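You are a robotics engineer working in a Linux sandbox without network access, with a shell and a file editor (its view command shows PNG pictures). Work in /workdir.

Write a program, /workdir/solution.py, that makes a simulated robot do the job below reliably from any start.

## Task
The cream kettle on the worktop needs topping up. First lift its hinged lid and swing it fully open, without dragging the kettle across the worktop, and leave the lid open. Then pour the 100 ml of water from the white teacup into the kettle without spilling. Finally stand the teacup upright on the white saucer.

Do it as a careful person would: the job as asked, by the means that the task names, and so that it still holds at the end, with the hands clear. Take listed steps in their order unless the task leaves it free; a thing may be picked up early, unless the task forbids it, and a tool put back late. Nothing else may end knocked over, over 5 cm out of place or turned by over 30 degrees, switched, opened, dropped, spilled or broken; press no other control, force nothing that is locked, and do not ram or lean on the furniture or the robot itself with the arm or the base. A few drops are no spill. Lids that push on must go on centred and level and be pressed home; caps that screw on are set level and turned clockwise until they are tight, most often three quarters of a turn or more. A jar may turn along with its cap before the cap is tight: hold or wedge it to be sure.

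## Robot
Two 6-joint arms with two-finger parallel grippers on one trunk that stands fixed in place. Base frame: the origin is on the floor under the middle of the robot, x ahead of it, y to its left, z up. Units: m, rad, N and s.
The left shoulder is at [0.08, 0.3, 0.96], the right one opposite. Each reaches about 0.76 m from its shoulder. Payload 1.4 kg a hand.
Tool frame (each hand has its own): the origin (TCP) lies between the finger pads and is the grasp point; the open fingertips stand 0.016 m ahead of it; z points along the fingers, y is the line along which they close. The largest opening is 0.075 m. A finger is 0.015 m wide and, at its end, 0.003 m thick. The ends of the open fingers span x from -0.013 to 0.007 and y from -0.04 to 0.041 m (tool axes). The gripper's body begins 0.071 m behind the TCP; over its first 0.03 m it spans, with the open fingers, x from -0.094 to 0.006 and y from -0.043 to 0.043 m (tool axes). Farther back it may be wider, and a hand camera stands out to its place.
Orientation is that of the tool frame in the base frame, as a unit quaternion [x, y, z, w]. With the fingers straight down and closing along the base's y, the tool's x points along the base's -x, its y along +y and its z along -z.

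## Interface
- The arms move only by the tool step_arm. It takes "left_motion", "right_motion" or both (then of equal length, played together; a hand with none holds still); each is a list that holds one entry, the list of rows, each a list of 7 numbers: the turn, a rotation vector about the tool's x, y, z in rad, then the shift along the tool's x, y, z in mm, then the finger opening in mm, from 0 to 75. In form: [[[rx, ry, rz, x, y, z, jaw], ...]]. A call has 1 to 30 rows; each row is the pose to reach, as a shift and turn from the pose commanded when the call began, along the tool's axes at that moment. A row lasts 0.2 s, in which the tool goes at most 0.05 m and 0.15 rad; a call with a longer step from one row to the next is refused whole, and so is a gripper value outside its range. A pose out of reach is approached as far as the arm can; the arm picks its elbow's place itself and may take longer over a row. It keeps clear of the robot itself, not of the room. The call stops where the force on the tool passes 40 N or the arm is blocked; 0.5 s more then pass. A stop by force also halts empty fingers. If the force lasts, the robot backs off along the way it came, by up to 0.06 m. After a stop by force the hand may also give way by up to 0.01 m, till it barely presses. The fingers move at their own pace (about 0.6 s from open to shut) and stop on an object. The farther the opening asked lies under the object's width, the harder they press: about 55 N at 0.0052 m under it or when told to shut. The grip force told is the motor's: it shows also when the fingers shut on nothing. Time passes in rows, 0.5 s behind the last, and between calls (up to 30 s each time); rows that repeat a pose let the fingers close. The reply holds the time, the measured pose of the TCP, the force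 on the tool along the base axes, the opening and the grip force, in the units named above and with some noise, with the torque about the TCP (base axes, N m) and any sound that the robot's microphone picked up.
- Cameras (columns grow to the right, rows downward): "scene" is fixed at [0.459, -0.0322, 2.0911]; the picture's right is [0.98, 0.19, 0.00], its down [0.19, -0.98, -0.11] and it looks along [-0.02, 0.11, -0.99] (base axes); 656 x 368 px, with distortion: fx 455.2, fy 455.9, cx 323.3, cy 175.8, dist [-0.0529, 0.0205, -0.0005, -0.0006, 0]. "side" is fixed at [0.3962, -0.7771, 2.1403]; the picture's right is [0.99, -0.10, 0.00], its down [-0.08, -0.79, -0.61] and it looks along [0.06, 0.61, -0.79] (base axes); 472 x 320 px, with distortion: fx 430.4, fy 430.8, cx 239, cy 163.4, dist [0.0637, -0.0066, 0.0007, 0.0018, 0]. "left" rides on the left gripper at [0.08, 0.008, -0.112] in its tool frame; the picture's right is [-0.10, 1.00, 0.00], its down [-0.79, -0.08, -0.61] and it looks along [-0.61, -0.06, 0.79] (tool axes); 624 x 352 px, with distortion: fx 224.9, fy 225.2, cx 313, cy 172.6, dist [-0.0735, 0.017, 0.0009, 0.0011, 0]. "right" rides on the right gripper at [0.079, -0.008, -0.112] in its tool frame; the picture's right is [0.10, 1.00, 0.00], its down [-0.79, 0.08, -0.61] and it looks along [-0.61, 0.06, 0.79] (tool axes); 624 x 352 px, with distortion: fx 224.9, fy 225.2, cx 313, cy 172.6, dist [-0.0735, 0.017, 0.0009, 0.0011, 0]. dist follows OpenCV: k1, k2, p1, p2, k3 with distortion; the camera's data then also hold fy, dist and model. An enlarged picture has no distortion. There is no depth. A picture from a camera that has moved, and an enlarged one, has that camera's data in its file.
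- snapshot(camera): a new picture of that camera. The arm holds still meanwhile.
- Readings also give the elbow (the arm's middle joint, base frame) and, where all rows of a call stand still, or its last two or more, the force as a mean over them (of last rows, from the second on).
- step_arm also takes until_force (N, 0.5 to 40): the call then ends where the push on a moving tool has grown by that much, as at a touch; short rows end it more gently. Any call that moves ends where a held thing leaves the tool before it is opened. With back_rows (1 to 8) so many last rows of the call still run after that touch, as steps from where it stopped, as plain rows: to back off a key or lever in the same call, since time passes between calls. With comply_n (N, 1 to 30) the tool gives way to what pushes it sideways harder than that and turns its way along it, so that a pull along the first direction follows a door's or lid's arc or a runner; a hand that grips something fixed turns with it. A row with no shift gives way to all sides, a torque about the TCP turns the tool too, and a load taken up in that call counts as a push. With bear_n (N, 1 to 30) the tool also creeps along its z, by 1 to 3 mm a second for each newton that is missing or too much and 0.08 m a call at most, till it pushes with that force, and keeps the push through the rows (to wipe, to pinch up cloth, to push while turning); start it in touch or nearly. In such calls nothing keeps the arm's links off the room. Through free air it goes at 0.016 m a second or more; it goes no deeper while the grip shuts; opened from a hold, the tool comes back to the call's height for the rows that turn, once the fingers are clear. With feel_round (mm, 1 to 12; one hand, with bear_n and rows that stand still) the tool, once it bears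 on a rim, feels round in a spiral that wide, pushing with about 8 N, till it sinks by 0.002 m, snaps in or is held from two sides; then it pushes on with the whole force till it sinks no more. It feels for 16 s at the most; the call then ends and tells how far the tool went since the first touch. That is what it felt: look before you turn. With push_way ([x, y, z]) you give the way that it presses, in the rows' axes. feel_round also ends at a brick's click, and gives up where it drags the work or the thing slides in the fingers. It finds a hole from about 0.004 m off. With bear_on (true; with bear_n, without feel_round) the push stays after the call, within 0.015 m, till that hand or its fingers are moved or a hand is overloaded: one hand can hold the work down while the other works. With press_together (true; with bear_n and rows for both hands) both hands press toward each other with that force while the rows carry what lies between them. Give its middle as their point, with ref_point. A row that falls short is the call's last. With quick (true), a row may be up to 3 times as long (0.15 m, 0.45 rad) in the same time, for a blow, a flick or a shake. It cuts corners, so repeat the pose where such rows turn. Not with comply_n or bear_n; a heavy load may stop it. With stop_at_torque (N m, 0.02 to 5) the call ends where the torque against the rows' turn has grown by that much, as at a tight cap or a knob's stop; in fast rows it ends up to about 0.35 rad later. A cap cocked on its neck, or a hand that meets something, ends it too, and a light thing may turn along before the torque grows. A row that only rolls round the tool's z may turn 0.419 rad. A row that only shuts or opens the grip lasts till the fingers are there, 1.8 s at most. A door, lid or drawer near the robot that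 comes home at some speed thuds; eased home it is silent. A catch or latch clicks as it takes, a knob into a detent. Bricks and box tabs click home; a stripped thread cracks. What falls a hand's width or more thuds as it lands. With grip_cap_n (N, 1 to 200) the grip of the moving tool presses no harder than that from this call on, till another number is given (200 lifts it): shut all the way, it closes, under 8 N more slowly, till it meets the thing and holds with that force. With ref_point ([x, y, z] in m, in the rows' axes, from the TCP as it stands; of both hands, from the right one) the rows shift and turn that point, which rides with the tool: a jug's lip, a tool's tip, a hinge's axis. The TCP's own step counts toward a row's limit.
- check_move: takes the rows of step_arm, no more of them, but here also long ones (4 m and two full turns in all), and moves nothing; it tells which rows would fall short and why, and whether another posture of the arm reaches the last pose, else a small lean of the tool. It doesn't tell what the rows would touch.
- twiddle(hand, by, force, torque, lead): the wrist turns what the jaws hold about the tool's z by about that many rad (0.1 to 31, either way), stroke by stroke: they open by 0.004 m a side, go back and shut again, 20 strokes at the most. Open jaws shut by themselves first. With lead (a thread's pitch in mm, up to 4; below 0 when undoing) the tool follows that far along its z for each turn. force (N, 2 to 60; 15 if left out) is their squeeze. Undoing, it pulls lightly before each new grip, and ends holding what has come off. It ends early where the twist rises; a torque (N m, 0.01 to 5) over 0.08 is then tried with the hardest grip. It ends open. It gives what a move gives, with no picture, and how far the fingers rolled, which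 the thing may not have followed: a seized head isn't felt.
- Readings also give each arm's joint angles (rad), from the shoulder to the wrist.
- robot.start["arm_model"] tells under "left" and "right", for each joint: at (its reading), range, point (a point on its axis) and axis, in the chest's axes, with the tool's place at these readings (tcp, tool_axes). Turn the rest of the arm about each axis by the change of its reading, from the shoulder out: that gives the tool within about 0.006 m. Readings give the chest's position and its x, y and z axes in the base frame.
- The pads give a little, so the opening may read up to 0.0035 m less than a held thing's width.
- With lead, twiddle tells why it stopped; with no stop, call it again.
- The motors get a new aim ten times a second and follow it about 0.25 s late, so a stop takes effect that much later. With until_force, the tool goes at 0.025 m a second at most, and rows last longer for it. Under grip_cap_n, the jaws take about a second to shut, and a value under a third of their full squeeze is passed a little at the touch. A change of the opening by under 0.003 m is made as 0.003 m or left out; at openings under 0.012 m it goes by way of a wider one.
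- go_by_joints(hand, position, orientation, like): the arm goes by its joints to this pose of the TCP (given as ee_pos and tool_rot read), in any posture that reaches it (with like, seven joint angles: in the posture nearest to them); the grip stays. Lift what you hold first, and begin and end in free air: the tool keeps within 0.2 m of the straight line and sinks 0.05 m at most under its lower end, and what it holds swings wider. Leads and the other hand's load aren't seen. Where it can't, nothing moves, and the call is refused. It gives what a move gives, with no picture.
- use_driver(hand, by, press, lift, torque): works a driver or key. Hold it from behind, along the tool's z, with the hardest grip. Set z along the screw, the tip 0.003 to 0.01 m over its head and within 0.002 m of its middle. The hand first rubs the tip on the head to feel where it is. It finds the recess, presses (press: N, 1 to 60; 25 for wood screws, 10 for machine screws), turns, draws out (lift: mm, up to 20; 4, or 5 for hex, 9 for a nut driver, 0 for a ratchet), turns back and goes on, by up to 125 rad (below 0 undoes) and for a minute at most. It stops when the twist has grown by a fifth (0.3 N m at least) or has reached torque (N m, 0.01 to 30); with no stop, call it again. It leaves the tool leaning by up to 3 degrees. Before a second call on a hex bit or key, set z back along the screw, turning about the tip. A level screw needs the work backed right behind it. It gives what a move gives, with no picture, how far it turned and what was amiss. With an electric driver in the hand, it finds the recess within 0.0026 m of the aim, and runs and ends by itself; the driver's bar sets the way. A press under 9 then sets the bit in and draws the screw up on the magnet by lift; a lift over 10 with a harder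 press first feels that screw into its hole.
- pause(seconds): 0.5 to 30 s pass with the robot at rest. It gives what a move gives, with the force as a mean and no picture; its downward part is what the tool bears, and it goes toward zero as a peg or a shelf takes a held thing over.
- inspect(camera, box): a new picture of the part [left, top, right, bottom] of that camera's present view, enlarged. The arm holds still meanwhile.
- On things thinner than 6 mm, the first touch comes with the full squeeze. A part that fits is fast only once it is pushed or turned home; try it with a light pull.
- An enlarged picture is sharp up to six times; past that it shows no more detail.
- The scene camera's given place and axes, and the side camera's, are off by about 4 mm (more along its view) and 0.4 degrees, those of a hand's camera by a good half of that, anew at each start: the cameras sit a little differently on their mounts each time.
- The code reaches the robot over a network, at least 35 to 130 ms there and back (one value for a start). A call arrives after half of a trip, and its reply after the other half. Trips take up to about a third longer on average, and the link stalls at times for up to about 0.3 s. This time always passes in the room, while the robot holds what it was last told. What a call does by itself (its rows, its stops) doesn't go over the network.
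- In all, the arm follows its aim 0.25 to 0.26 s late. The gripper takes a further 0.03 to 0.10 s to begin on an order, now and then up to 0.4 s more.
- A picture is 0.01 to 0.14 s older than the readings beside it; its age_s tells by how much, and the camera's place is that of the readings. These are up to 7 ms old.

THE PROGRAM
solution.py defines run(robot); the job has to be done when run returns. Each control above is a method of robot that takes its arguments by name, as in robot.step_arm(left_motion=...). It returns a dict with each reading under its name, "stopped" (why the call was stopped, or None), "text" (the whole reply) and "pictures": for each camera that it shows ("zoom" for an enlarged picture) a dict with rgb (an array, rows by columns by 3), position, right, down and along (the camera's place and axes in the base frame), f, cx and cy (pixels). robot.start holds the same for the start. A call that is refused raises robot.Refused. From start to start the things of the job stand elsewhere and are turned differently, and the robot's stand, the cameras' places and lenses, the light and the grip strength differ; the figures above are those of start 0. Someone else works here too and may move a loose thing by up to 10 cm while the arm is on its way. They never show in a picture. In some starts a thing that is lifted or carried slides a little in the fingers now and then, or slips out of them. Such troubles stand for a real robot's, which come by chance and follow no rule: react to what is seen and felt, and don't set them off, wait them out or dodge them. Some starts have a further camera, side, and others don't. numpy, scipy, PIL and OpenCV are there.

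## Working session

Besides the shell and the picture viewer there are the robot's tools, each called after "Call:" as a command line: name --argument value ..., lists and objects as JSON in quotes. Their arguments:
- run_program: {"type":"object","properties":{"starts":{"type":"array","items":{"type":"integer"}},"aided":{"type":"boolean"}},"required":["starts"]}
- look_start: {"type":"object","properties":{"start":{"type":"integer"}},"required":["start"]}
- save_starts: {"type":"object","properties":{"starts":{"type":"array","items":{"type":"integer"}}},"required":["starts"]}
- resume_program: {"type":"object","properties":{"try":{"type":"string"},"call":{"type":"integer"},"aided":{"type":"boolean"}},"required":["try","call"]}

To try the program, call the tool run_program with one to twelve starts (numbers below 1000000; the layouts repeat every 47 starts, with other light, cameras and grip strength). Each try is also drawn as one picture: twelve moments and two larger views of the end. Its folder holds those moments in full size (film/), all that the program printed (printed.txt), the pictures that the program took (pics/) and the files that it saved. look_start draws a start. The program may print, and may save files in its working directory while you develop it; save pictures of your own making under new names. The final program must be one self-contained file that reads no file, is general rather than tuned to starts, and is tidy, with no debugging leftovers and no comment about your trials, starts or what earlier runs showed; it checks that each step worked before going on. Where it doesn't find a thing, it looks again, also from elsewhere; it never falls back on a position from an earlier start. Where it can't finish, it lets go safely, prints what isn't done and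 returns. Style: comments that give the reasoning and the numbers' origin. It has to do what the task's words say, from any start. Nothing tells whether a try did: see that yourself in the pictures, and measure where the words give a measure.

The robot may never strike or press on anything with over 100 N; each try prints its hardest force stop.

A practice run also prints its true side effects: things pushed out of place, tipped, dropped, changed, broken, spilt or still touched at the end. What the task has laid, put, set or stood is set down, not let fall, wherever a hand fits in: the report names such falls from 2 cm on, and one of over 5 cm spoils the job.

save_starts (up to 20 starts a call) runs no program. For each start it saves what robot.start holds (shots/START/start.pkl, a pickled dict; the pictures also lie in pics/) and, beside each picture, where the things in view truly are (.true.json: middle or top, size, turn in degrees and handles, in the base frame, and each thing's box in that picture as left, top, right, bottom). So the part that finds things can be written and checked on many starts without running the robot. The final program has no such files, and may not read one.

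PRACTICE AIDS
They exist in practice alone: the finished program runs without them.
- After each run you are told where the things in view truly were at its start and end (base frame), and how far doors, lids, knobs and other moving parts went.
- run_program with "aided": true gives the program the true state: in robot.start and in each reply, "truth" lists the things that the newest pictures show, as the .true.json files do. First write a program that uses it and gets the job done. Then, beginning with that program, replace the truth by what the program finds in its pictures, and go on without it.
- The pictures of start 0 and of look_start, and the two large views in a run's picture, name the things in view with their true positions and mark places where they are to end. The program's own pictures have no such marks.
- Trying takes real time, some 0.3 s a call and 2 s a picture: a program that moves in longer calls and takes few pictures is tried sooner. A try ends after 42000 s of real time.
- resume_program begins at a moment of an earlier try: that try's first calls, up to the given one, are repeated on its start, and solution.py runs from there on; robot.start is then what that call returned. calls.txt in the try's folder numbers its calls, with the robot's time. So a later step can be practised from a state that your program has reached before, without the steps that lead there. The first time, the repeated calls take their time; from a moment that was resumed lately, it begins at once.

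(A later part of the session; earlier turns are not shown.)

```bash
cd /workdir; cat > tab.py <<'E'
import json,sys,pickle,glob,os,numpy as np
for s in sorted(int(os.path.basename(p)) for p in glob.glob('shots/*')):
    t={x['name']:x for x in json.load(open(f'shots/{s}/pics/000_scene.true.json'))['things']}
    d=pickle.load(open(f'shots/{s}/start.pkl','rb'))
    print(s,list(d['pictures']), np.round(d['pictures']['scene']['position'],2), d['chest position'], d['left_ee_pos'])
    for n in ('kettle','kettle lid','teacup','saucer','kettle switch'):
        x=t.get(n)
        if x is None: print('   ',n,'MISSING'); continue
        print('   ',n,{k:v for k,v in x.items() if k not in('name','box','tilt','moves','now')})
    print('    ',[n for n in t if n not in ('kettle','kettle lid','teacup','saucer','kettle switch')])
E
python3 tab.py | head -150
```

```text
0 ['scene', 'right', 'left', 'side'] [ 0.46 -0.03  2.09] [-0.0, -0.0, 0.9599] [0.303, 0.3023, 0.8945]
    kettle {'centre': [0.61, 0.11, 1.008], 'size': [0.219, 0.156, 0.196], 'yaw': -71.0, 'foot_top_z': [0.91, 1.106], 'handles': [[0.642, 0.022, 1.023]]}
    kettle lid {'centre': [0.602, 0.137, 1.109], 'handles': [[0.596, 0.152, 1.132]], 'axis': [0.94, 0.33, 0.0], 'pivot': [0.62, 0.082, 1.109], 'shut_open': [0.0, 82.0]}
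    teacup {'centre': [0.55, 0.339, 0.941], 'size': [0.112, 0.086, 0.062], 'yaw': -11.0, 'foot_top_z': [0.91, 0.972], 'handles': [[0.601, 0.329, 0.95]]}
    saucer {'centre': [0.567, -0.174, 0.92], 'size': [0.15, 0.148, 0.02], 'yaw': 169.0, 'foot_top_z': [0.91, 0.93]}
    kettle switch {'centre': [0.527, 0.056, 0.932], 'handles': [[0.524, 0.052, 0.936]], 'axis': [0.76, -0.65, 0.0], 'pivot': [0.553, 0.085, 0.932], 'shut_open': [0.0, 14.0]}
     ['dishwasher power button', 'dishwasher program dial', 'dishwasher start button', "top right waiters' station drawer", "second right waiters' station drawer"]
1 ['scene', 'right', 'left', 'side'] [ 0.35 -0.08  2.06] [0.0, -0.0, 0.9601] [0.3064, 0.302, 0.8849]
    kettle {'centre': [0.62, 0.014, 1.008], 'size': [0.219, 0.156, 0.196], 'yaw': 11.0, 'foot_top_z': [0.91, 1.106], 'handles': [[0.712, 0.032, 1.023]]}
    kettle lid {'centre': [0.592, 0.009, 1.109], 'handles': [[0.576, 0.006, 1.132]], 'axis': [-0.19, 0.98, 0.0], 'pivot': [0.649, 0.02, 1.109], 'shut_open': [0.0, 82.0]}
    teacup {'centre': [0.538, 0.337, 0.941], 'size': [0.112, 0.086, 0.062], 'yaw': -119.0, 'foot_top_z': [0.91, 0.972], 'handles': [[0.513, 0.292, 0.95]]}
    saucer {'centre': [0.465, -0.252, 0.92], 'size': [0.15, 0.148, 0.02], 'yaw': 152.0, 'foot_top_z': [0.91, 0.93]}
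    kettle switch {'centre': [0.662, -0.076, 0.932], 'handles': [[0.665, -0.08, 0.936]], 'axis': [0.75, 0.66, 0.0], 'pivot': [0.636, -0.047, 0.932], 'shut_open': [0.0, 14.0]}
     ['dishwasher power button', 'dishwasher program dial', 'dishwasher start button', "top right waiters' station drawer", 'kettle base', "second right waiters' station drawer"]
2 ['scene', 'right', 'left', 'side'] [ 0.16 -0.01  2.04] [-0.0001, 0.0001, 0.9599] [0.3053, 0.3002, 1.0326]
    kettle {'centre': [0.438, -0.152, 1.008], 'size': [0.219, 0.156, 0.196], 'yaw': 169.0, 'foot_top_z': [0.91, 1.106], 'handles': [[0.346, -0.134, 1.023]]}
    kettle lid {'centre': [0.466, -0.158, 1.109], 'handles': [[0.482, -0.16, 1.132]], 'axis': [-0.19, -0.98, 0.0], 'pivot': [0.409, -0.146, 1.109], 'shut_open': [0.0, 82.0]}
    teacup {'centre': [0.549, 0.112, 0.941], 'size': [0.112, 0.086, 0.062], 'yaw': -33.0, 'foot_top_z': [0.91, 0.972], 'handles': [[0.593, 0.084, 0.95]]}
    saucer {'centre': [0.48, -0.365, 0.92], 'size': [0.15, 0.148, 0.02], 'yaw': -80.0, 'foot_top_z': [0.91, 0.93]}
    kettle switch {'centre': [0.433, -0.053, 0.932], 'handles': [[0.432, -0.048, 0.936]], 'axis': [-0.95, -0.32, 0.0], 'pivot': [0.446, -0.09, 0.932], 'shut_open': [0.0, 14.0]}
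     ['dishwasher power button', 'dishwasher program dial', 'dishwasher start button', "top right waiters' station drawer"]
3 ['scene', 'right', 'left', 'side'] [ 0.19 -0.11  2.1 ] [-0.0, -0.0001, 0.96] [0.3071, 0.2976, 1.0335]
    kettle {'centre': [0.652, 0.064, 1.008], 'size': [0.219, 0.156, 0.196], 'yaw': 57.0, 'foot_top_z': [0.91, 1.106], 'handles': [[0.704, 0.142, 1.023]]}
    kettle lid {'centre': [0.636, 0.041, 1.109], 'handles': [[0.628, 0.027, 1.132]], 'axis': [-0.83, 0.55, 0.0], 'pivot': [0.669, 0.089, 1.109], 'shut_open': [0.0, 82.0]}
    teacup {'centre': [0.569, 0.352, 0.941], 'size': [0.112, 0.086, 0.062], 'yaw': -61.0, 'foot_top_z': [0.91, 0.972], 'handles': [[0.594, 0.306, 0.95]]}
    saucer {'centre': [0.421, -0.272, 0.92], 'size': [0.15, 0.148, 0.02], 'yaw': -61.0, 'foot_top_z': [0.91, 0.93]}
    kettle switch MISSING
     ['dishwasher power button', 'dishwasher program dial', "top right waiters' station drawer", 'coffee machine pod lever']
4 ['scene', 'right', 'left', 'side'] [ 0.33 -0.02  2.08] [0.0001, 0.0003, 0.96] [0.3042, 0.2999, 1.0332]
    kettle {'centre': [0.68, 0.013, 1.008], 'size': [0.219, 0.156, 0.196], 'yaw': -87.0, 'foot_top_z': [0.91, 1.106], 'handles': [[0.684, -0.081, 1.023]]}
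    kettle lid {'centre': [0.679, 0.041, 1.109], 'handles': [[0.677, 0.057, 1.132]], 'axis': [1.0, 0.05, 0.0], 'pivot': [0.681, -0.017, 1.109], 'shut_open': [0.0, 82.0]}
    teacup {'centre': [0.412, 0.223, 0.941], 'size': [0.112, 0.086, 0.062], 'yaw': -120.0, 'foot_top_z': [0.91, 0.972], 'handles': [[0.386, 0.177, 0.95]]}
    saucer {'centre': [0.455, -0.349, 0.92], 'size': [0.15, 0.148, 0.02], 'yaw': -180.0, 'foot_top_z': [0.91, 0.93]}
    kettle switch {'centre': [0.584, -0.016, 0.932], 'handles': [[0.58, -0.019, 0.936]], 'axis': [0.54, -0.84, 0.0], 'pivot': [0.617, 0.005, 0.932], 'shut_open': [0.0, 14.0]}
     ['dishwasher power button', 'dishwasher program dial', 'dishwasher start button', "top right waiters' station drawer"]
5 ['scene', 'right', 'left', 'side'] [ 0.32 -0.41  2.03] [0.0001, -0.0001, 0.96] [0.3054, 0.3006, 0.8847]
    kettle {'centre': [0.636, -0.047, 1.008], 'size': [0.219, 0.156, 0.196], 'yaw': -127.0, 'foot_top_z': [0.91, 1.106], 'handles': [[0.579, -0.121, 1.023]]}
    kettle lid {'centre': [0.653, -0.025, 1.109], 'handles': [[0.663, -0.012, 1.132]], 'axis': [0.79, -0.61, 0.0], 'pivot': [0.618, -0.071, 1.109], 'shut_open': [0.0, 82.0]}
    teacup {'centre': [0.578, 0.228, 0.941], 'size': [0.112, 0.086, 0.062], 'yaw': -63.0, 'foot_top_z': [0.91, 0.972], 'handles': [[0.602, 0.182, 0.95]]}
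    saucer {'centre': [0.463, -0.332, 0.92], 'size': [0.15, 0.148, 0.02], 'yaw': 32.0, 'foot_top_z': [0.91, 0.93]}
    kettle switch {'centre': [0.545, -0.007, 0.932], 'handles': [[0.54, -0.007, 0.936]], 'axis': [-0.13, -0.99, 0.0], 'pivot': [0.583, -0.012, 0.932], 'shut_open': [0.0, 14.0]}
     ['dishwasher start button', 'dishwasher power button', 'dishwasher program dial', 'kettle base', "top right waiters' station drawer", "second right waiters' station drawer"]
6 ['scene', 'right', 'left', 'side'] [ 0.45 -0.06  2.06] [0.0, 0.0001, 0.9599] [0.3045, 0.2996, 0.8846]
    kettle {'centre': [0.693, -0.032, 1.008], 'size': [0.219, 0.156, 0.196], 'yaw': 159.0, 'foot_top_z': [0.91, 1.106], 'handles': [[0.605, 0.002, 1.023]]}
    kettle lid {'centre': [0.719, -0.042, 1.109], 'handles': [[0.734, -0.048, 1.132]], 'axis': [-0.36, -0.93, 0.0], 'pivot': [0.665, -0.021, 1.109], 'shut_open': [0.0, 82.0]}
    teacup {'centre': [0.572, 0.178, 0.941], 'size': [0.112, 0.086, 0.062], 'yaw': 72.0, 'foot_top_z': [0.91, 0.972], 'handles': [[0.588, 0.228, 0.95]]}
    saucer {'centre': [0.457, -0.17, 0.92], 'size': [0.15, 0.148, 0.02], 'yaw': -2.0, 'foot_top_z': [0.91, 0.93]}
    kettle switch MISSING
     ['dishwasher program dial', 'dishwasher start button', "top right waiters' station drawer", "second right waiters' station drawer", 'kettle base']
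7 ['scene', 'right', 'left', 'side'] [0.39 0.   2.09] [0.0, 0.0, 0.9599] [0.3059, 0.3028, 0.8845]
    kettle {'centre': [0.61, 0.073, 1.008], 'size': [0.219, 0.156, 0.196], 'yaw': -155.0, 'foot_top_z': [0.91, 1.106], 'handles': [[0.525, 0.032, 1.023]]}
    kettle lid {'centre': [0.635, 0.084, 1.109], 'handles': [[0.65, 0.092, 1.132]], 'axis': [0.43, -0.9, 0.0], 'pivot': [0.582, 0.06, 1.109], 'shut_open': [0.0, 82.0]}
    teacup {'centre': [0.516, 0.357, 0.941], 'size': [0.112, 0.086, 0.062], 'yaw': -169.0, 'foot_top_z': [0.91, 0.972], 'handles': [[0.465, 0.346, 0.95]]}
    saucer {'centre': [0.474, -0.183, 0.92], 'size': [0.15, 0.148, 0.02], 'yaw': -93.0, 'foot_top_z': [0.91, 0.93]}
    kettle switch {'centre': [0.546, 0.149, 0.932], 'handles': [[0.542, 0.152, 0.936]], 'axis': [-0.57, -0.82, 0.0], 'pivot': [0.579, 0.127, 0.932], 'shut_open': [0.0, 14.0]}
     ['dishwasher power button', 'dishwasher program dial', 'dishwasher start button', "top right waiters' station drawer", "second right waiters' station drawer", 'kettle base']
8 ['scene', 'right', 'left', 'side'] [ 0.33 -0.09  2.11] [-0.0001, -0.0001, 0.9599] [0.3066, 0.2986, 1.0332]
    kettle {'centre': [0.652, -0.135, 1.008], 'size': [0.219, 0.156, 0.196], 'yaw': -76.0, 'foot_top_z': [0.91, 1.106], 'handles': [[0.674, -0.225, 1.023]]}
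    kettle lid {'centre': [0.645, -0.107, 1.109], 'handles': [[0.641, -0.092, 1.132]], 'axis': [0.97, 0.24, 0.0], 'pivot': [0.659, -0.164, 1.109], 'shut_open': [0.0, 82.0]}
    teacup {'centre': [0.465, 0.251, 0.941], 'size': [0.112, 0.086, 0.062], 'yaw': 29.0, 'foot_top_z': [0.91, 0.972], 'handles': [[0.51, 0.276, 0.95]]}
    saucer {'centre': [0.426, -0.386, 0.92], 'size': [0.15, 0.148, 0.02], 'yaw': 72.0, 'foot_top_z': [0.91, 0.93]}
    kettle switch {'centre': [0.563, -0.181, 0.932], 'handles': [[0.56, -0.184, 0.936]], 'axis': [0.69, -0.72, 0.0], 'pivot': [0.592, -0.154, 0.932], 'shut_open': [0.0, 14.0]}
     ['dishwasher start button', 'dishwasher power button', 'dishwasher program dial', "top right waiters' station drawer"]
9 ['scene', 'right', 'left', 'side'] [ 0.17 -0.03  2.02] [0.0001, -0.0, 0.96] [0.3059, 0.2998, 0.885]
    kettle {'centre': [0.64, 0.021, 1.008], 'size': [0.219, 0.156, 0.196], 'yaw': 45.0, 'foot_top_z': [0.91, 1.106], 'handles': [[0.707, 0.087, 1.023]]}
    kettle lid {'centre': [0.62, 0.002, 1.109], 'handles': [[0.609, -0.01, 1.132]], 'axis': [-0.7, 0.71, 0.0], 'pivot': [0.662, 0.042, 1.109], 'shut_open': [0.0, 82.0]}
    teacup {'centre': [0.685, 0.302, 0.941], 'size': [0.112, 0.086, 0.062], 'yaw': -49.0, 'foot_top_z': [0.91, 0.972], 'handles': [[0.719, 0.262, 0.95]]}
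    saucer {'centre': [0.536, -0.229, 0.92], 'size': [0.15, 0.148, 0.02], 'yaw': 162.0, 'foot_top_z': [0.91, 0.93]}
    kettle switch MISSING
     ['dishwasher power button', 'dishwasher program dial', 'dishwasher start button', "top right waiters' station drawer", 'kettle base', "second right waiters' station drawer"]
10 ['scene', 'right', 'left', 'side'] [0.48 0.25 2.05] [0.0001, -0.0001, 0.9601] [0.3036, 0.3021, 0.889]
    kettle {'centre': [0.54, -0.059, 1.008], 'size': [0.219, 0.156, 0.196], 'yaw': 147.0, 'foot_top_z': [0.91, 1.106], 'handles': [[0.461, -0.008, 1.023]]}
    kettle lid {'centre': [0.563, -0.075, 1.109], 'handles': [[0.577, -0.083, 1.132]], 'axis': [-0.54, -0.84, 0.0], 'pivot': [0.514, -0.043, 1.109], 'shut_open': [0.0, 82.0]}
    teacup {'centre': [0.646, 0.229, 0.941], 'size': [0.112, 0.086, 0.062], 'yaw': -58.0, 'foot_top_z': [0.91, 0.972], 'handles': [[0.674, 0.185, 0.95]]}
    saucer {'centre': [0.515, -0.33, 0.92], 'size': [0.15, 0.148, 0.02], 'yaw': -154.0, 'foot_top_z': [0.91, 0.93]}
    kettle switch {'centre': [0.572, 0.035, 0.932], 'handles': [[0.572, 0.04, 0.936]], 'axis': [-1.0, 0.05, 0.0], 'pivot': [0.57, -0.004, 0.932], 'shut_open': [0.0, 14.0]}
     ['dishwasher power button', 'dishwasher program dial', 'dishwasher start button', "top right waiters' station drawer", "second right waiters' station drawer"]
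11 ['scene', 'right', 'left', 'side'] [ 0.16 -0.17  2.05] [0.0001, 0.0001, 0.96] [0.3055, 0.3014, 1.0331]
    kettle {'centre': [0.569, 0.019, 1.008], 'size': [0.219, 0.156, 0.196], 'yaw': -29.0, 'foot_top_z': [0.91, 1.106], 'handles': [[0.651, -0.027, 1.023]]}
    kettle lid {'centre': [0.545, 0.033, 1.109], 'handles': [[0.531, 0.04, 1.132]], 'axis': [0.49, 0.87, 0.0], 'pivot': [0.596, 0.004, 1.109], 'shut_open': [0.0, 82.0]}
    teacup {'centre': [0.552, 0.246, 0.941], 'size': [0.112, 0.086, 0.062], 'yaw': -126.0, 'foot_top_z': [0.91, 0.972], 'handles': [[0.521, 0.204, 0.95]]}
    saucer {'centre': [0.469, -0.3, 0.92], 'size': [0.15, 0.148, 0.02], 'yaw': -7.0, 'foot_top_z': [0.91, 0.93]}
    kettle switch MISSING
     ['dishwasher power button', 'dishwasher program dial', "top right waiters' station drawer", 'dishwasher start button']
12 ['scene', 'right', 'left', 'side'] [ 0.22 -0.22  2.05] [-0.0002, 0.0001, 0.9599] [0.304, 0.2979, 0.8845]
    kettle {'centre': [0.645, -0.04, 1.008], 'size': [0.219, 0.156, 0.196], 'yaw': 176.0, 'foot_top_z': [0.91, 1.106], 'handles': [[0.551, -0.032, 1.023]]}
    kettle lid {'centre': [0.673, -0.042, 1.109], 'handles': [[0.689, -0.043, 1.132]], 'axis': [-0.08, -1.0, 0.0], 'pivot': [0.615, -0.037, 1.109], 'shut_open': [0.0, 82.0]}
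    teacup {'centre': [0.484, 0.109, 0.941], 'size': [0.112, 0.086, 0.062], 'yaw': -5.0, 'foot_top_z': [0.91, 0.972], 'handles': [[0.536, 0.104, 0.95]]}
    saucer {'centre': [0.495, -0.355, 0.92], 'size': [0.15, 0.148, 0.02], 'yaw': -175.0, 'foot_top_z': [0.91, 0.93]}
    kettle switch {'centre': [0.628, 0.059, 0.932], 'handles': [[0.626, 0.063, 0.936]], 'axis': [-0.9, -0.43, 0.0], 'pivot': [0.645, 0.023, 0.932], 'shut_open': [0.0, 14.0]}
     ['dishwasher power button', 'dishwasher program dial', 'dishwasher start button', "top right waiters' station drawer", 'kettle base', "second right waiters' station drawer"]
13 ['scene', 'right', 'left', 'side'] [0.47 0.26 2.08] [0.0001, 0.0, 0.96] [0.3085, 0.3024, 0.8856]
    kettle {'centre': [0.537, 0.162, 1.008], 'size': [0.219, 0.156, 0.196], 'yaw': 127.0, 'foot_top_z': [0.91, 1.106], 'handles': [[0.48, 0.236, 1.023]]}
    kettle lid {'centre': [0.553, 0.139, 1.109], 'handles': [[0.564, 0.127, 1.132]], 'axis': [-0.8, -0.61, 0.0], 'pivot': [0.519, 0.186, 1.109], 'shut_open': [0.0, 82.0]}
    teacup {'centre': [0.579, 0.387, 0.941], 'size': [0.112, 0.086, 0.062], 'yaw': 21.0, 'foot_top_z': [0.91, 0.972], 'handles': [[0.628, 0.406, 0.95]]}
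    saucer {'centre': [0.485, -0.142, 0.92], 'size': [0.15, 0.148, 0.02], 'yaw': 21.0, 'foot_top_z': [0.91, 0.93]}
    kettle switch {'centre': [0.599, 0.24, 0.932], 'handles': [[0.601, 0.244, 0.936]], 'axis': [-0.92, 0.39, 0.0], 'pivot': [0.584, 0.204, 0.932], 'shut_open': [0.0, 14.0]}
     ['dishwasher power button', 'dishwasher program dial', 'dishwasher start button', "top right waiters' station drawer", "second right waiters' station drawer", 'kettle base']
14 ['scene', 'right', 'left', 'side'] [0.32 0.03 2.15] [0.0001, -0.0, 0.9598] [0.3052, 0.2976, 1.0335]
    kettle {'centre': [0.643, 0.104, 1.008], 'size': [0.219, 0.156, 0.196], 'yaw': 134.0, 'foot_top_z': [0.91, 1.106], 'handles': [[0.579, 0.171, 1.023]]}
    kettle lid {'centre': [0.662, 0.083, 1.109], 'handles': [[0.674, 0.072, 1.132]], 'axis': [-0.72, -0.69, 0.0], 'pivot': [0.623, 0.125, 1.109], 'shut_open': [0.0, 82.0]}
    teacup {'centre': [0.517, 0.38, 0.941], 'size': [0.112, 0.086, 0.062], 'yaw': 114.0, 'foot_top_z': [0.91, 0.972], 'handles': [[0.495, 0.428, 0.95]]}
    saucer {'centre': [0.425, -0.195, 0.92], 'size': [0.15, 0.148, 0.02], 'yaw': 75.0, 'foot_top_z': [0.91, 0.93]}
    kettle switch {'centre': [0.696, 0.188, 0.932], 'handles': [[0.698, 0.193, 0.936]], 'axis': [-0.96, 0.28, 0.0], 'pivot': [0.685, 0.15, 0.932], 'shut_open': [0.0, 14.0]}
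     ['dishwasher program dial', 'dishwasher power button', 'milk jug', 'dishwasher start button', 'coffee machine pod lever']
15 ['scene', 'right', 'left', 'side'] [0.35 0.12 2.04] [-0.0001, 0.0001, 0.9601] [0.3051, 0.3023, 0.8848]
    kettle {'centre': [0.543, 0.007, 1.008], 'size': [0.219, 0.156, 0.196], 'yaw': -169.0, 'foot_top_z': [0.91, 1.106], 'handles': [[0.451, -0.01, 1.023]]}
    kettle lid {'centre': [0.571, 0.012, 1.109], 'handles': [[0.587, 0.015, 1.132]], 'axis': [0.18, -0.98, 0.0], 'pivot': [0.514, 0.002, 1.109], 'shut_open': [0.0, 82.0]}
    teacup {'centre': [0.615, 0.268, 0.941], 'size': [0.112, 0.086, 0.062], 'yaw': 94.0, 'foot_top_z': [0.91, 0.972], 'handles': [[0.612, 0.32, 0.95]]}
    saucer {'centre': [0.529, -0.275, 0.92], 'size': [0.15, 0.148, 0.02], 'yaw': -105.0, 'foot_top_z': [0.91, 0.93]}
    kettle switch {'centre': [0.502, 0.098, 0.932], 'handles': [[0.498, 0.102, 0.936]], 'axis': [-0.76, -0.65, 0.0], 'pivot': [0.527, 0.068, 0.932], 'shut_open': [0.0, 14.0]}
     ['dishwasher power button', 'dishwasher program dial', 'dishwasher start button', "top right waiters' station drawer", "second right waiters' station drawer", 'kettle base']
16 ['scene', 'right', 'left', 'side'] [0.37 0.04 2.04] [-0.0002, -0.0, 0.9601] [0.3967, 0.2972, 0.8852]
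    kettle {'centre': [0.584, -0.041, 1.008], 'size': [0.219, 0.156, 0.196], 'yaw': -159.0, 'foot_top_z': [0.91, 1.106], 'handles': [[0.496, -0.074, 1.023]]}
    kettle lid {'centre': [0.61, -0.032, 1.109], 'handles': [[0.625, -0.025, 1.132]], 'axis': [0.35, -0.94, 0.0], 'pivot': [0.555, -0.052, 1.109], 'shut_open': [0.0, 82.0]}
    teacup {'centre': [0.551, 0.261, 0.941], 'size': [0.112, 0.086, 0.062], 'yaw': -42.0, 'foot_top_z': [0.91, 0.972], 'handles': [[0.59, 0.226, 0.95]]}
    saucer {'centre': [0.541, -0.289, 0.92], 'size': [0.15, 0.148, 0.02], 'yaw': 6.0, 'foot_top_z': [0.91, 0.93]}
    kettle switch {'centre': [0.527, 0.041, 0.932], 'handles': [[0.523, 0.044, 0.936]], 'axis': [-0.63, -0.77, 0.0], 'pivot': [0.557, 0.016, 0.932], 'shut_open': [0.0, 14.0]}
     ['dishwasher power button', 'dishwasher start button', 'dishwasher program dial']
17 ['scene', 'right', 'left', 'side'] [0.2  0.06 2.04] [0.0, -0.0002, 0.96] [0.3068, 0.3006, 0.8847]
    kettle {'centre': [0.629, 0.045, 1.008], 'size': [0.219, 0.156, 0.196], 'yaw': 45.0, 'foot_top_z': [0.91, 1.106], 'handles': [[0.695, 0.112, 1.023]]}
    kettle lid {'centre': [0.609, 0.026, 1.109], 'handles': [[0.598, 0.014, 1.132]], 'axis': [-0.71, 0.7, 0.0], 'pivot': [0.65, 0.067, 1.109], 'shut_open': [0.0, 82.0]}
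    teacup {'centre': [0.586, 0.281, 0.941], 'size': [0.112, 0.086, 0.062], 'yaw': 130.0, 'foot_top_z': [0.91, 0.972], 'handles': [[0.553, 0.321, 0.95]]}
    saucer {'centre': [0.482, -0.351, 0.92], 'size': [0.15, 0.148, 0.02], 'yaw': -21.0, 'foot_top_z': [0.91, 0.93]}
    kettle switch MISSING
     ['dishwasher power button', 'dishwasher program dial', 'dishwasher start button', "top right waiters' station drawer", 'kettle base', "second right waiters' station drawer"]
18 ['scene', 'right', 'left', 'side'] [0.44 0.37 2.08] [0.0001, -0.0, 0.9601] [0.3065, 0.3021, 0.8845]
    kettle {'centre': [0.629, 0.083, 1.008], 'size': [0.219, 0.156, 0.196], 'yaw': 153.0, 'foot_top_z': [0.91, 1.106], 'handles': [[0.546, 0.126, 1.023]]}
    kettle lid {'centre': [0.654, 0.07, 1.109], 'handles': [[0.668, 0.063, 1.132]], 'axis': [-0.45, -0.89, 0.0], 'pivot': [0.602, 0.097, 1.109], 'shut_open': [0.0, 82.0]}
    teacup {'centre': [0.508, 0.451, 0.941], 'size': [0.112, 0.086, 0.062], 'yaw': 157.0, 'foot_top_z': [0.91, 0.972], 'handles': [[0.46, 0.471, 0.95]]}
    saucer {'centre': [0.489, -0.242, 0.92], 'size': [0.15, 0.148, 0.02], 'yaw': -145.0, 'foot_top_z': [0.91, 0.93]}
    kettle switch {'centre': [0.651, 0.18, 0.932], 'handles': [[0.651, 0.185, 0.936]], 'axis': [-1.0, -0.05, 0.0], 'pivot': [0.653, 0.141, 0.932], 'shut_open': [0.0, 14.0]}
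     ['dishwasher power button', 'dishwasher program dial', 'dishwasher start button', "top right waiters' station drawer", "second right waiters' station drawer", 'kettle base']
19 ['scene', 'right', 'left', 'side'] [ 0.13 -0.07  2.07] [-0.0001, 0.0001, 0.96] [0.3064, 0.2999, 0.8847]
    kettle {'centre': [0.715, -0.142, 1.008], 'size': [0.219, 0.156, 0.196], 'yaw': 160.0, 'foot_top_z': [0.91, 1.106], 'handles': [[0.627, -0.109, 1.023]]}
    kettle lid {'centre': [0.741, -0.152, 1.109], 'handles': [[0.756, -0.158, 1.132]], 'axis': [-0.35, -0.94, 0.0], 'pivot': [0.686, -0.131, 1.109], 'shut_open': [0.0, 82.0]}
    teacup {'centre': [0.449, 0.199, 0.941], 'size': [0.112, 0.086, 0.062], 'yaw': 82.0, 'foot_top_z': [0.91, 0.972], 'handles': [[0.456, 0.251, 0.95]]}
    saucer {'centre': [0.474, -0.441, 0.92], 'size': [0.15, 0.148, 0.02], 'yaw': 159.0, 'foot_top_z': [0.91, 0.93]}
    kettle switch MISSING
     ['dishwasher power button', 'dishwasher program dial', 'kettle base', "top right waiters' station drawer"]
20 ['scene', 'right', 'left', 'side'] [ 0.36 -0.31  2.07] [0.0001, -0.0001, 0.9601] [0.3061, 0.2982, 1.0331]
    kettle {'centre': [0.669, 0.086, 1.008], 'size': [0.219, 0.156, 0.196], 'yaw': 98.0, 'foot_top_z': [0.91, 1.106], 'handles': [[0.657, 0.179, 1.023]]}
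    kettle lid {'centre': [0.672, 0.058, 1.109], 'handles': [[0.675, 0.042, 1.132]], 'axis': [-0.99, -0.13, 0.0], 'pivot': [0.665, 0.116, 1.109], 'shut_open': [0.0, 82.0]}
    teacup {'centre': [0.554, 0.261, 0.941], 'size': [0.112, 0.086, 0.062], 'yaw': 1.0, 'foot_top_z': [0.91, 0.972], 'handles': [[0.606, 0.262, 0.95]]}
    saucer {'centre': [0.447, -0.135, 0.92], 'size': [0.15, 0.148, 0.02], 'yaw': -123.0, 'foot_top_z': [0.91, 0.93]}
    kettle switch MISSING
     ['dishwasher program dial', 'dishwasher power button', 'dishwasher start button', 'coffee machine pod lever', 'milk jug']
21 ['scene', 'right', 'left', 'side'] [ 0.29 -0.16  2.05] [0.0001, 0.0, 0.96] [0.2928, 0.3781, 0.8847]
    kettle {'centre': [0.722, 0.114, 1.008], 'size': [0.219, 0.156, 0.196], 'yaw': 113.0, 'foot_top_z': [0.91, 1.106], 'handles': [[0.684, 0.2, 1.023]]}
    kettle lid {'centre': [0.732, 0.088, 1.109], 'handles': [[0.739, 0.073, 1.132]], 'axis': [-0.92, -0.4, 0.0], 'pivot': [0.71, 0.141, 1.109], 'shut_open': [0.0, 82.0]}Traceback (most recent call last):
  File "/workdir/tab.py", line 10, in <module>
    print('    ',[n for n in t if n not in ('kettle','kettle lid','teacup','saucer','kettle switch')])
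    ~~~~~^^^^^^^^^^^^^^^^^^^^^^^^^^^^^^^^^^^^^^^^^^^^^^^^^^^^^^^^^^^^^^^^^^^^^^^^^^^^^^^^^^^^^^^^^^^^^
BrokenPipeError: [Errno 32] Broken pipe
```

Call:
save_starts --starts '[40,41,42,43,44,45,46,47,48,49,50,51,52,53,54,55,56,57,58,59]'

```text
shots/40: start.pkl, pics/000_scene.true.json, pics/000_right.true.json, pics/000_left.true.json, pics/000_side.true.json
shots/41: start.pkl, pics/000_scene.true.json, pics/000_right.true.json, pics/000_left.true.json, pics/000_side.true.json
shots/42: start.pkl, pics/000_scene.true.json, pics/000_right.true.json, pics/000_left.true.json, pics/000_side.true.json
shots/43: start.pkl, pics/000_scene.true.json, pics/000_right.true.json, pics/000_left.true.json, pics/000_side.true.json
shots/44: start.pkl, pics/000_scene.true.json, pics/000_right.true.json, pics/000_left.true.json, pics/000_side.true.json
shots/45: start.pkl, pics/000_scene.true.json, pics/000_right.true.json, pics/000_left.true.json, pics/000_side.true.json
shots/46: start.pkl, pics/000_scene.true.json, pics/000_right.true.json, pics/000_left.true.json, pics/000_side.true.json
shots/47: start.pkl, pics/000_scene.true.json, pics/000_right.true.json, pics/000_left.true.json, pics/000_side.true.json
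shots/48: start.pkl, pics/000_scene.true.json, pics/000_right.true.json, pics/000_left.true.json, pics/000_side.true.json
shots/49: start.pkl, pics/000_scene.true.json, pics/000_right.true.json, pics/000_left.true.json, pics/000_side.true.json
shots/50: start.pkl, pics/000_scene.true.json, pics/000_right.true.json, pics/000_left.true.json, pics/000_side.true.json
shots/51: start.pkl, pics/000_scene.true.json, pics/000_right.true.json, pics/000_left.true.json, pics/000_side.true.json
shots/52: start.pkl, pics/000_scene.true.json, pics/000_right.true.json, pics/000_left.true.json, pics/000_side.true.json
shots/53: start.pkl, pics/000_scene.true.json, pics/000_right.true.json, pics/000_left.true.json, pics/000_side.true.json
shots/54: start.pkl, pics/000_scene.true.json, pics/000_right.true.json, pics/000_left.true.json, pics/000_side.true.json
shots/55: start.pkl, pics/000_scene.true.json, pics/000_right.true.json, pics/000_left.true.json, pics/000_side.true.json
shots/56: start.pkl, pics/000_scene.true.json, pics/000_right.true.json, pics/000_left.true.json, pics/000_side.true.json
shots/57: start.pkl, pics/000_scene.true.json, pics/000_right.true.json, pics/000_left.true.json, pics/000_side.true.json
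shots/58: start.pkl, pics/000_scene.true.json, pics/000_right.true.json, pics/000_left.true.json, pics/000_side.true.json
shots/59: start.pkl, pics/000_scene.true.json, pics/000_right.true.json, pics/000_left.true.json, pics/000_side.true.json
```

```bash
cd /workdir; cat > mont.py <<'E'
import pickle,sys,numpy as np,cv2
def mont(ims,cols,out,labels=None):
    h=max(i.shape[0] for i in ims); w=max(i.shape[1] for i in ims)
    rows=(len(ims)+cols-1)//cols
    M=np.zeros((rows*h,cols*w,3),np.uint8)
    for k,i in enumerate(ims):
        if i.ndim==2: i=np.dstack([i]*3)
        r,c=divmod(k,cols); M[r*h:r*h+i.shape[0],c*w:c*w+i.shape[1]]=i
        if labels is not None: cv2.putText(M,str(labels[k]),(c*w+3,r*h+16),0,0.55,(255,0,0),2)
    cv2.imwrite(out,M[...,::-1])
if __name__=='__main__':
    ss=list(map(int,sys.argv[2:]))
    mont([pickle.load(open(f'shots/{s}/start.pkl','rb'))['pictures'][sys.argv[1]]['rgb'] for s in ss],3,'/tmp/m.png',ss)
E
python3 mont.py scene 1 2 3 4 5 6 8 10 11 14 16 20
```

```text
(no output)
```

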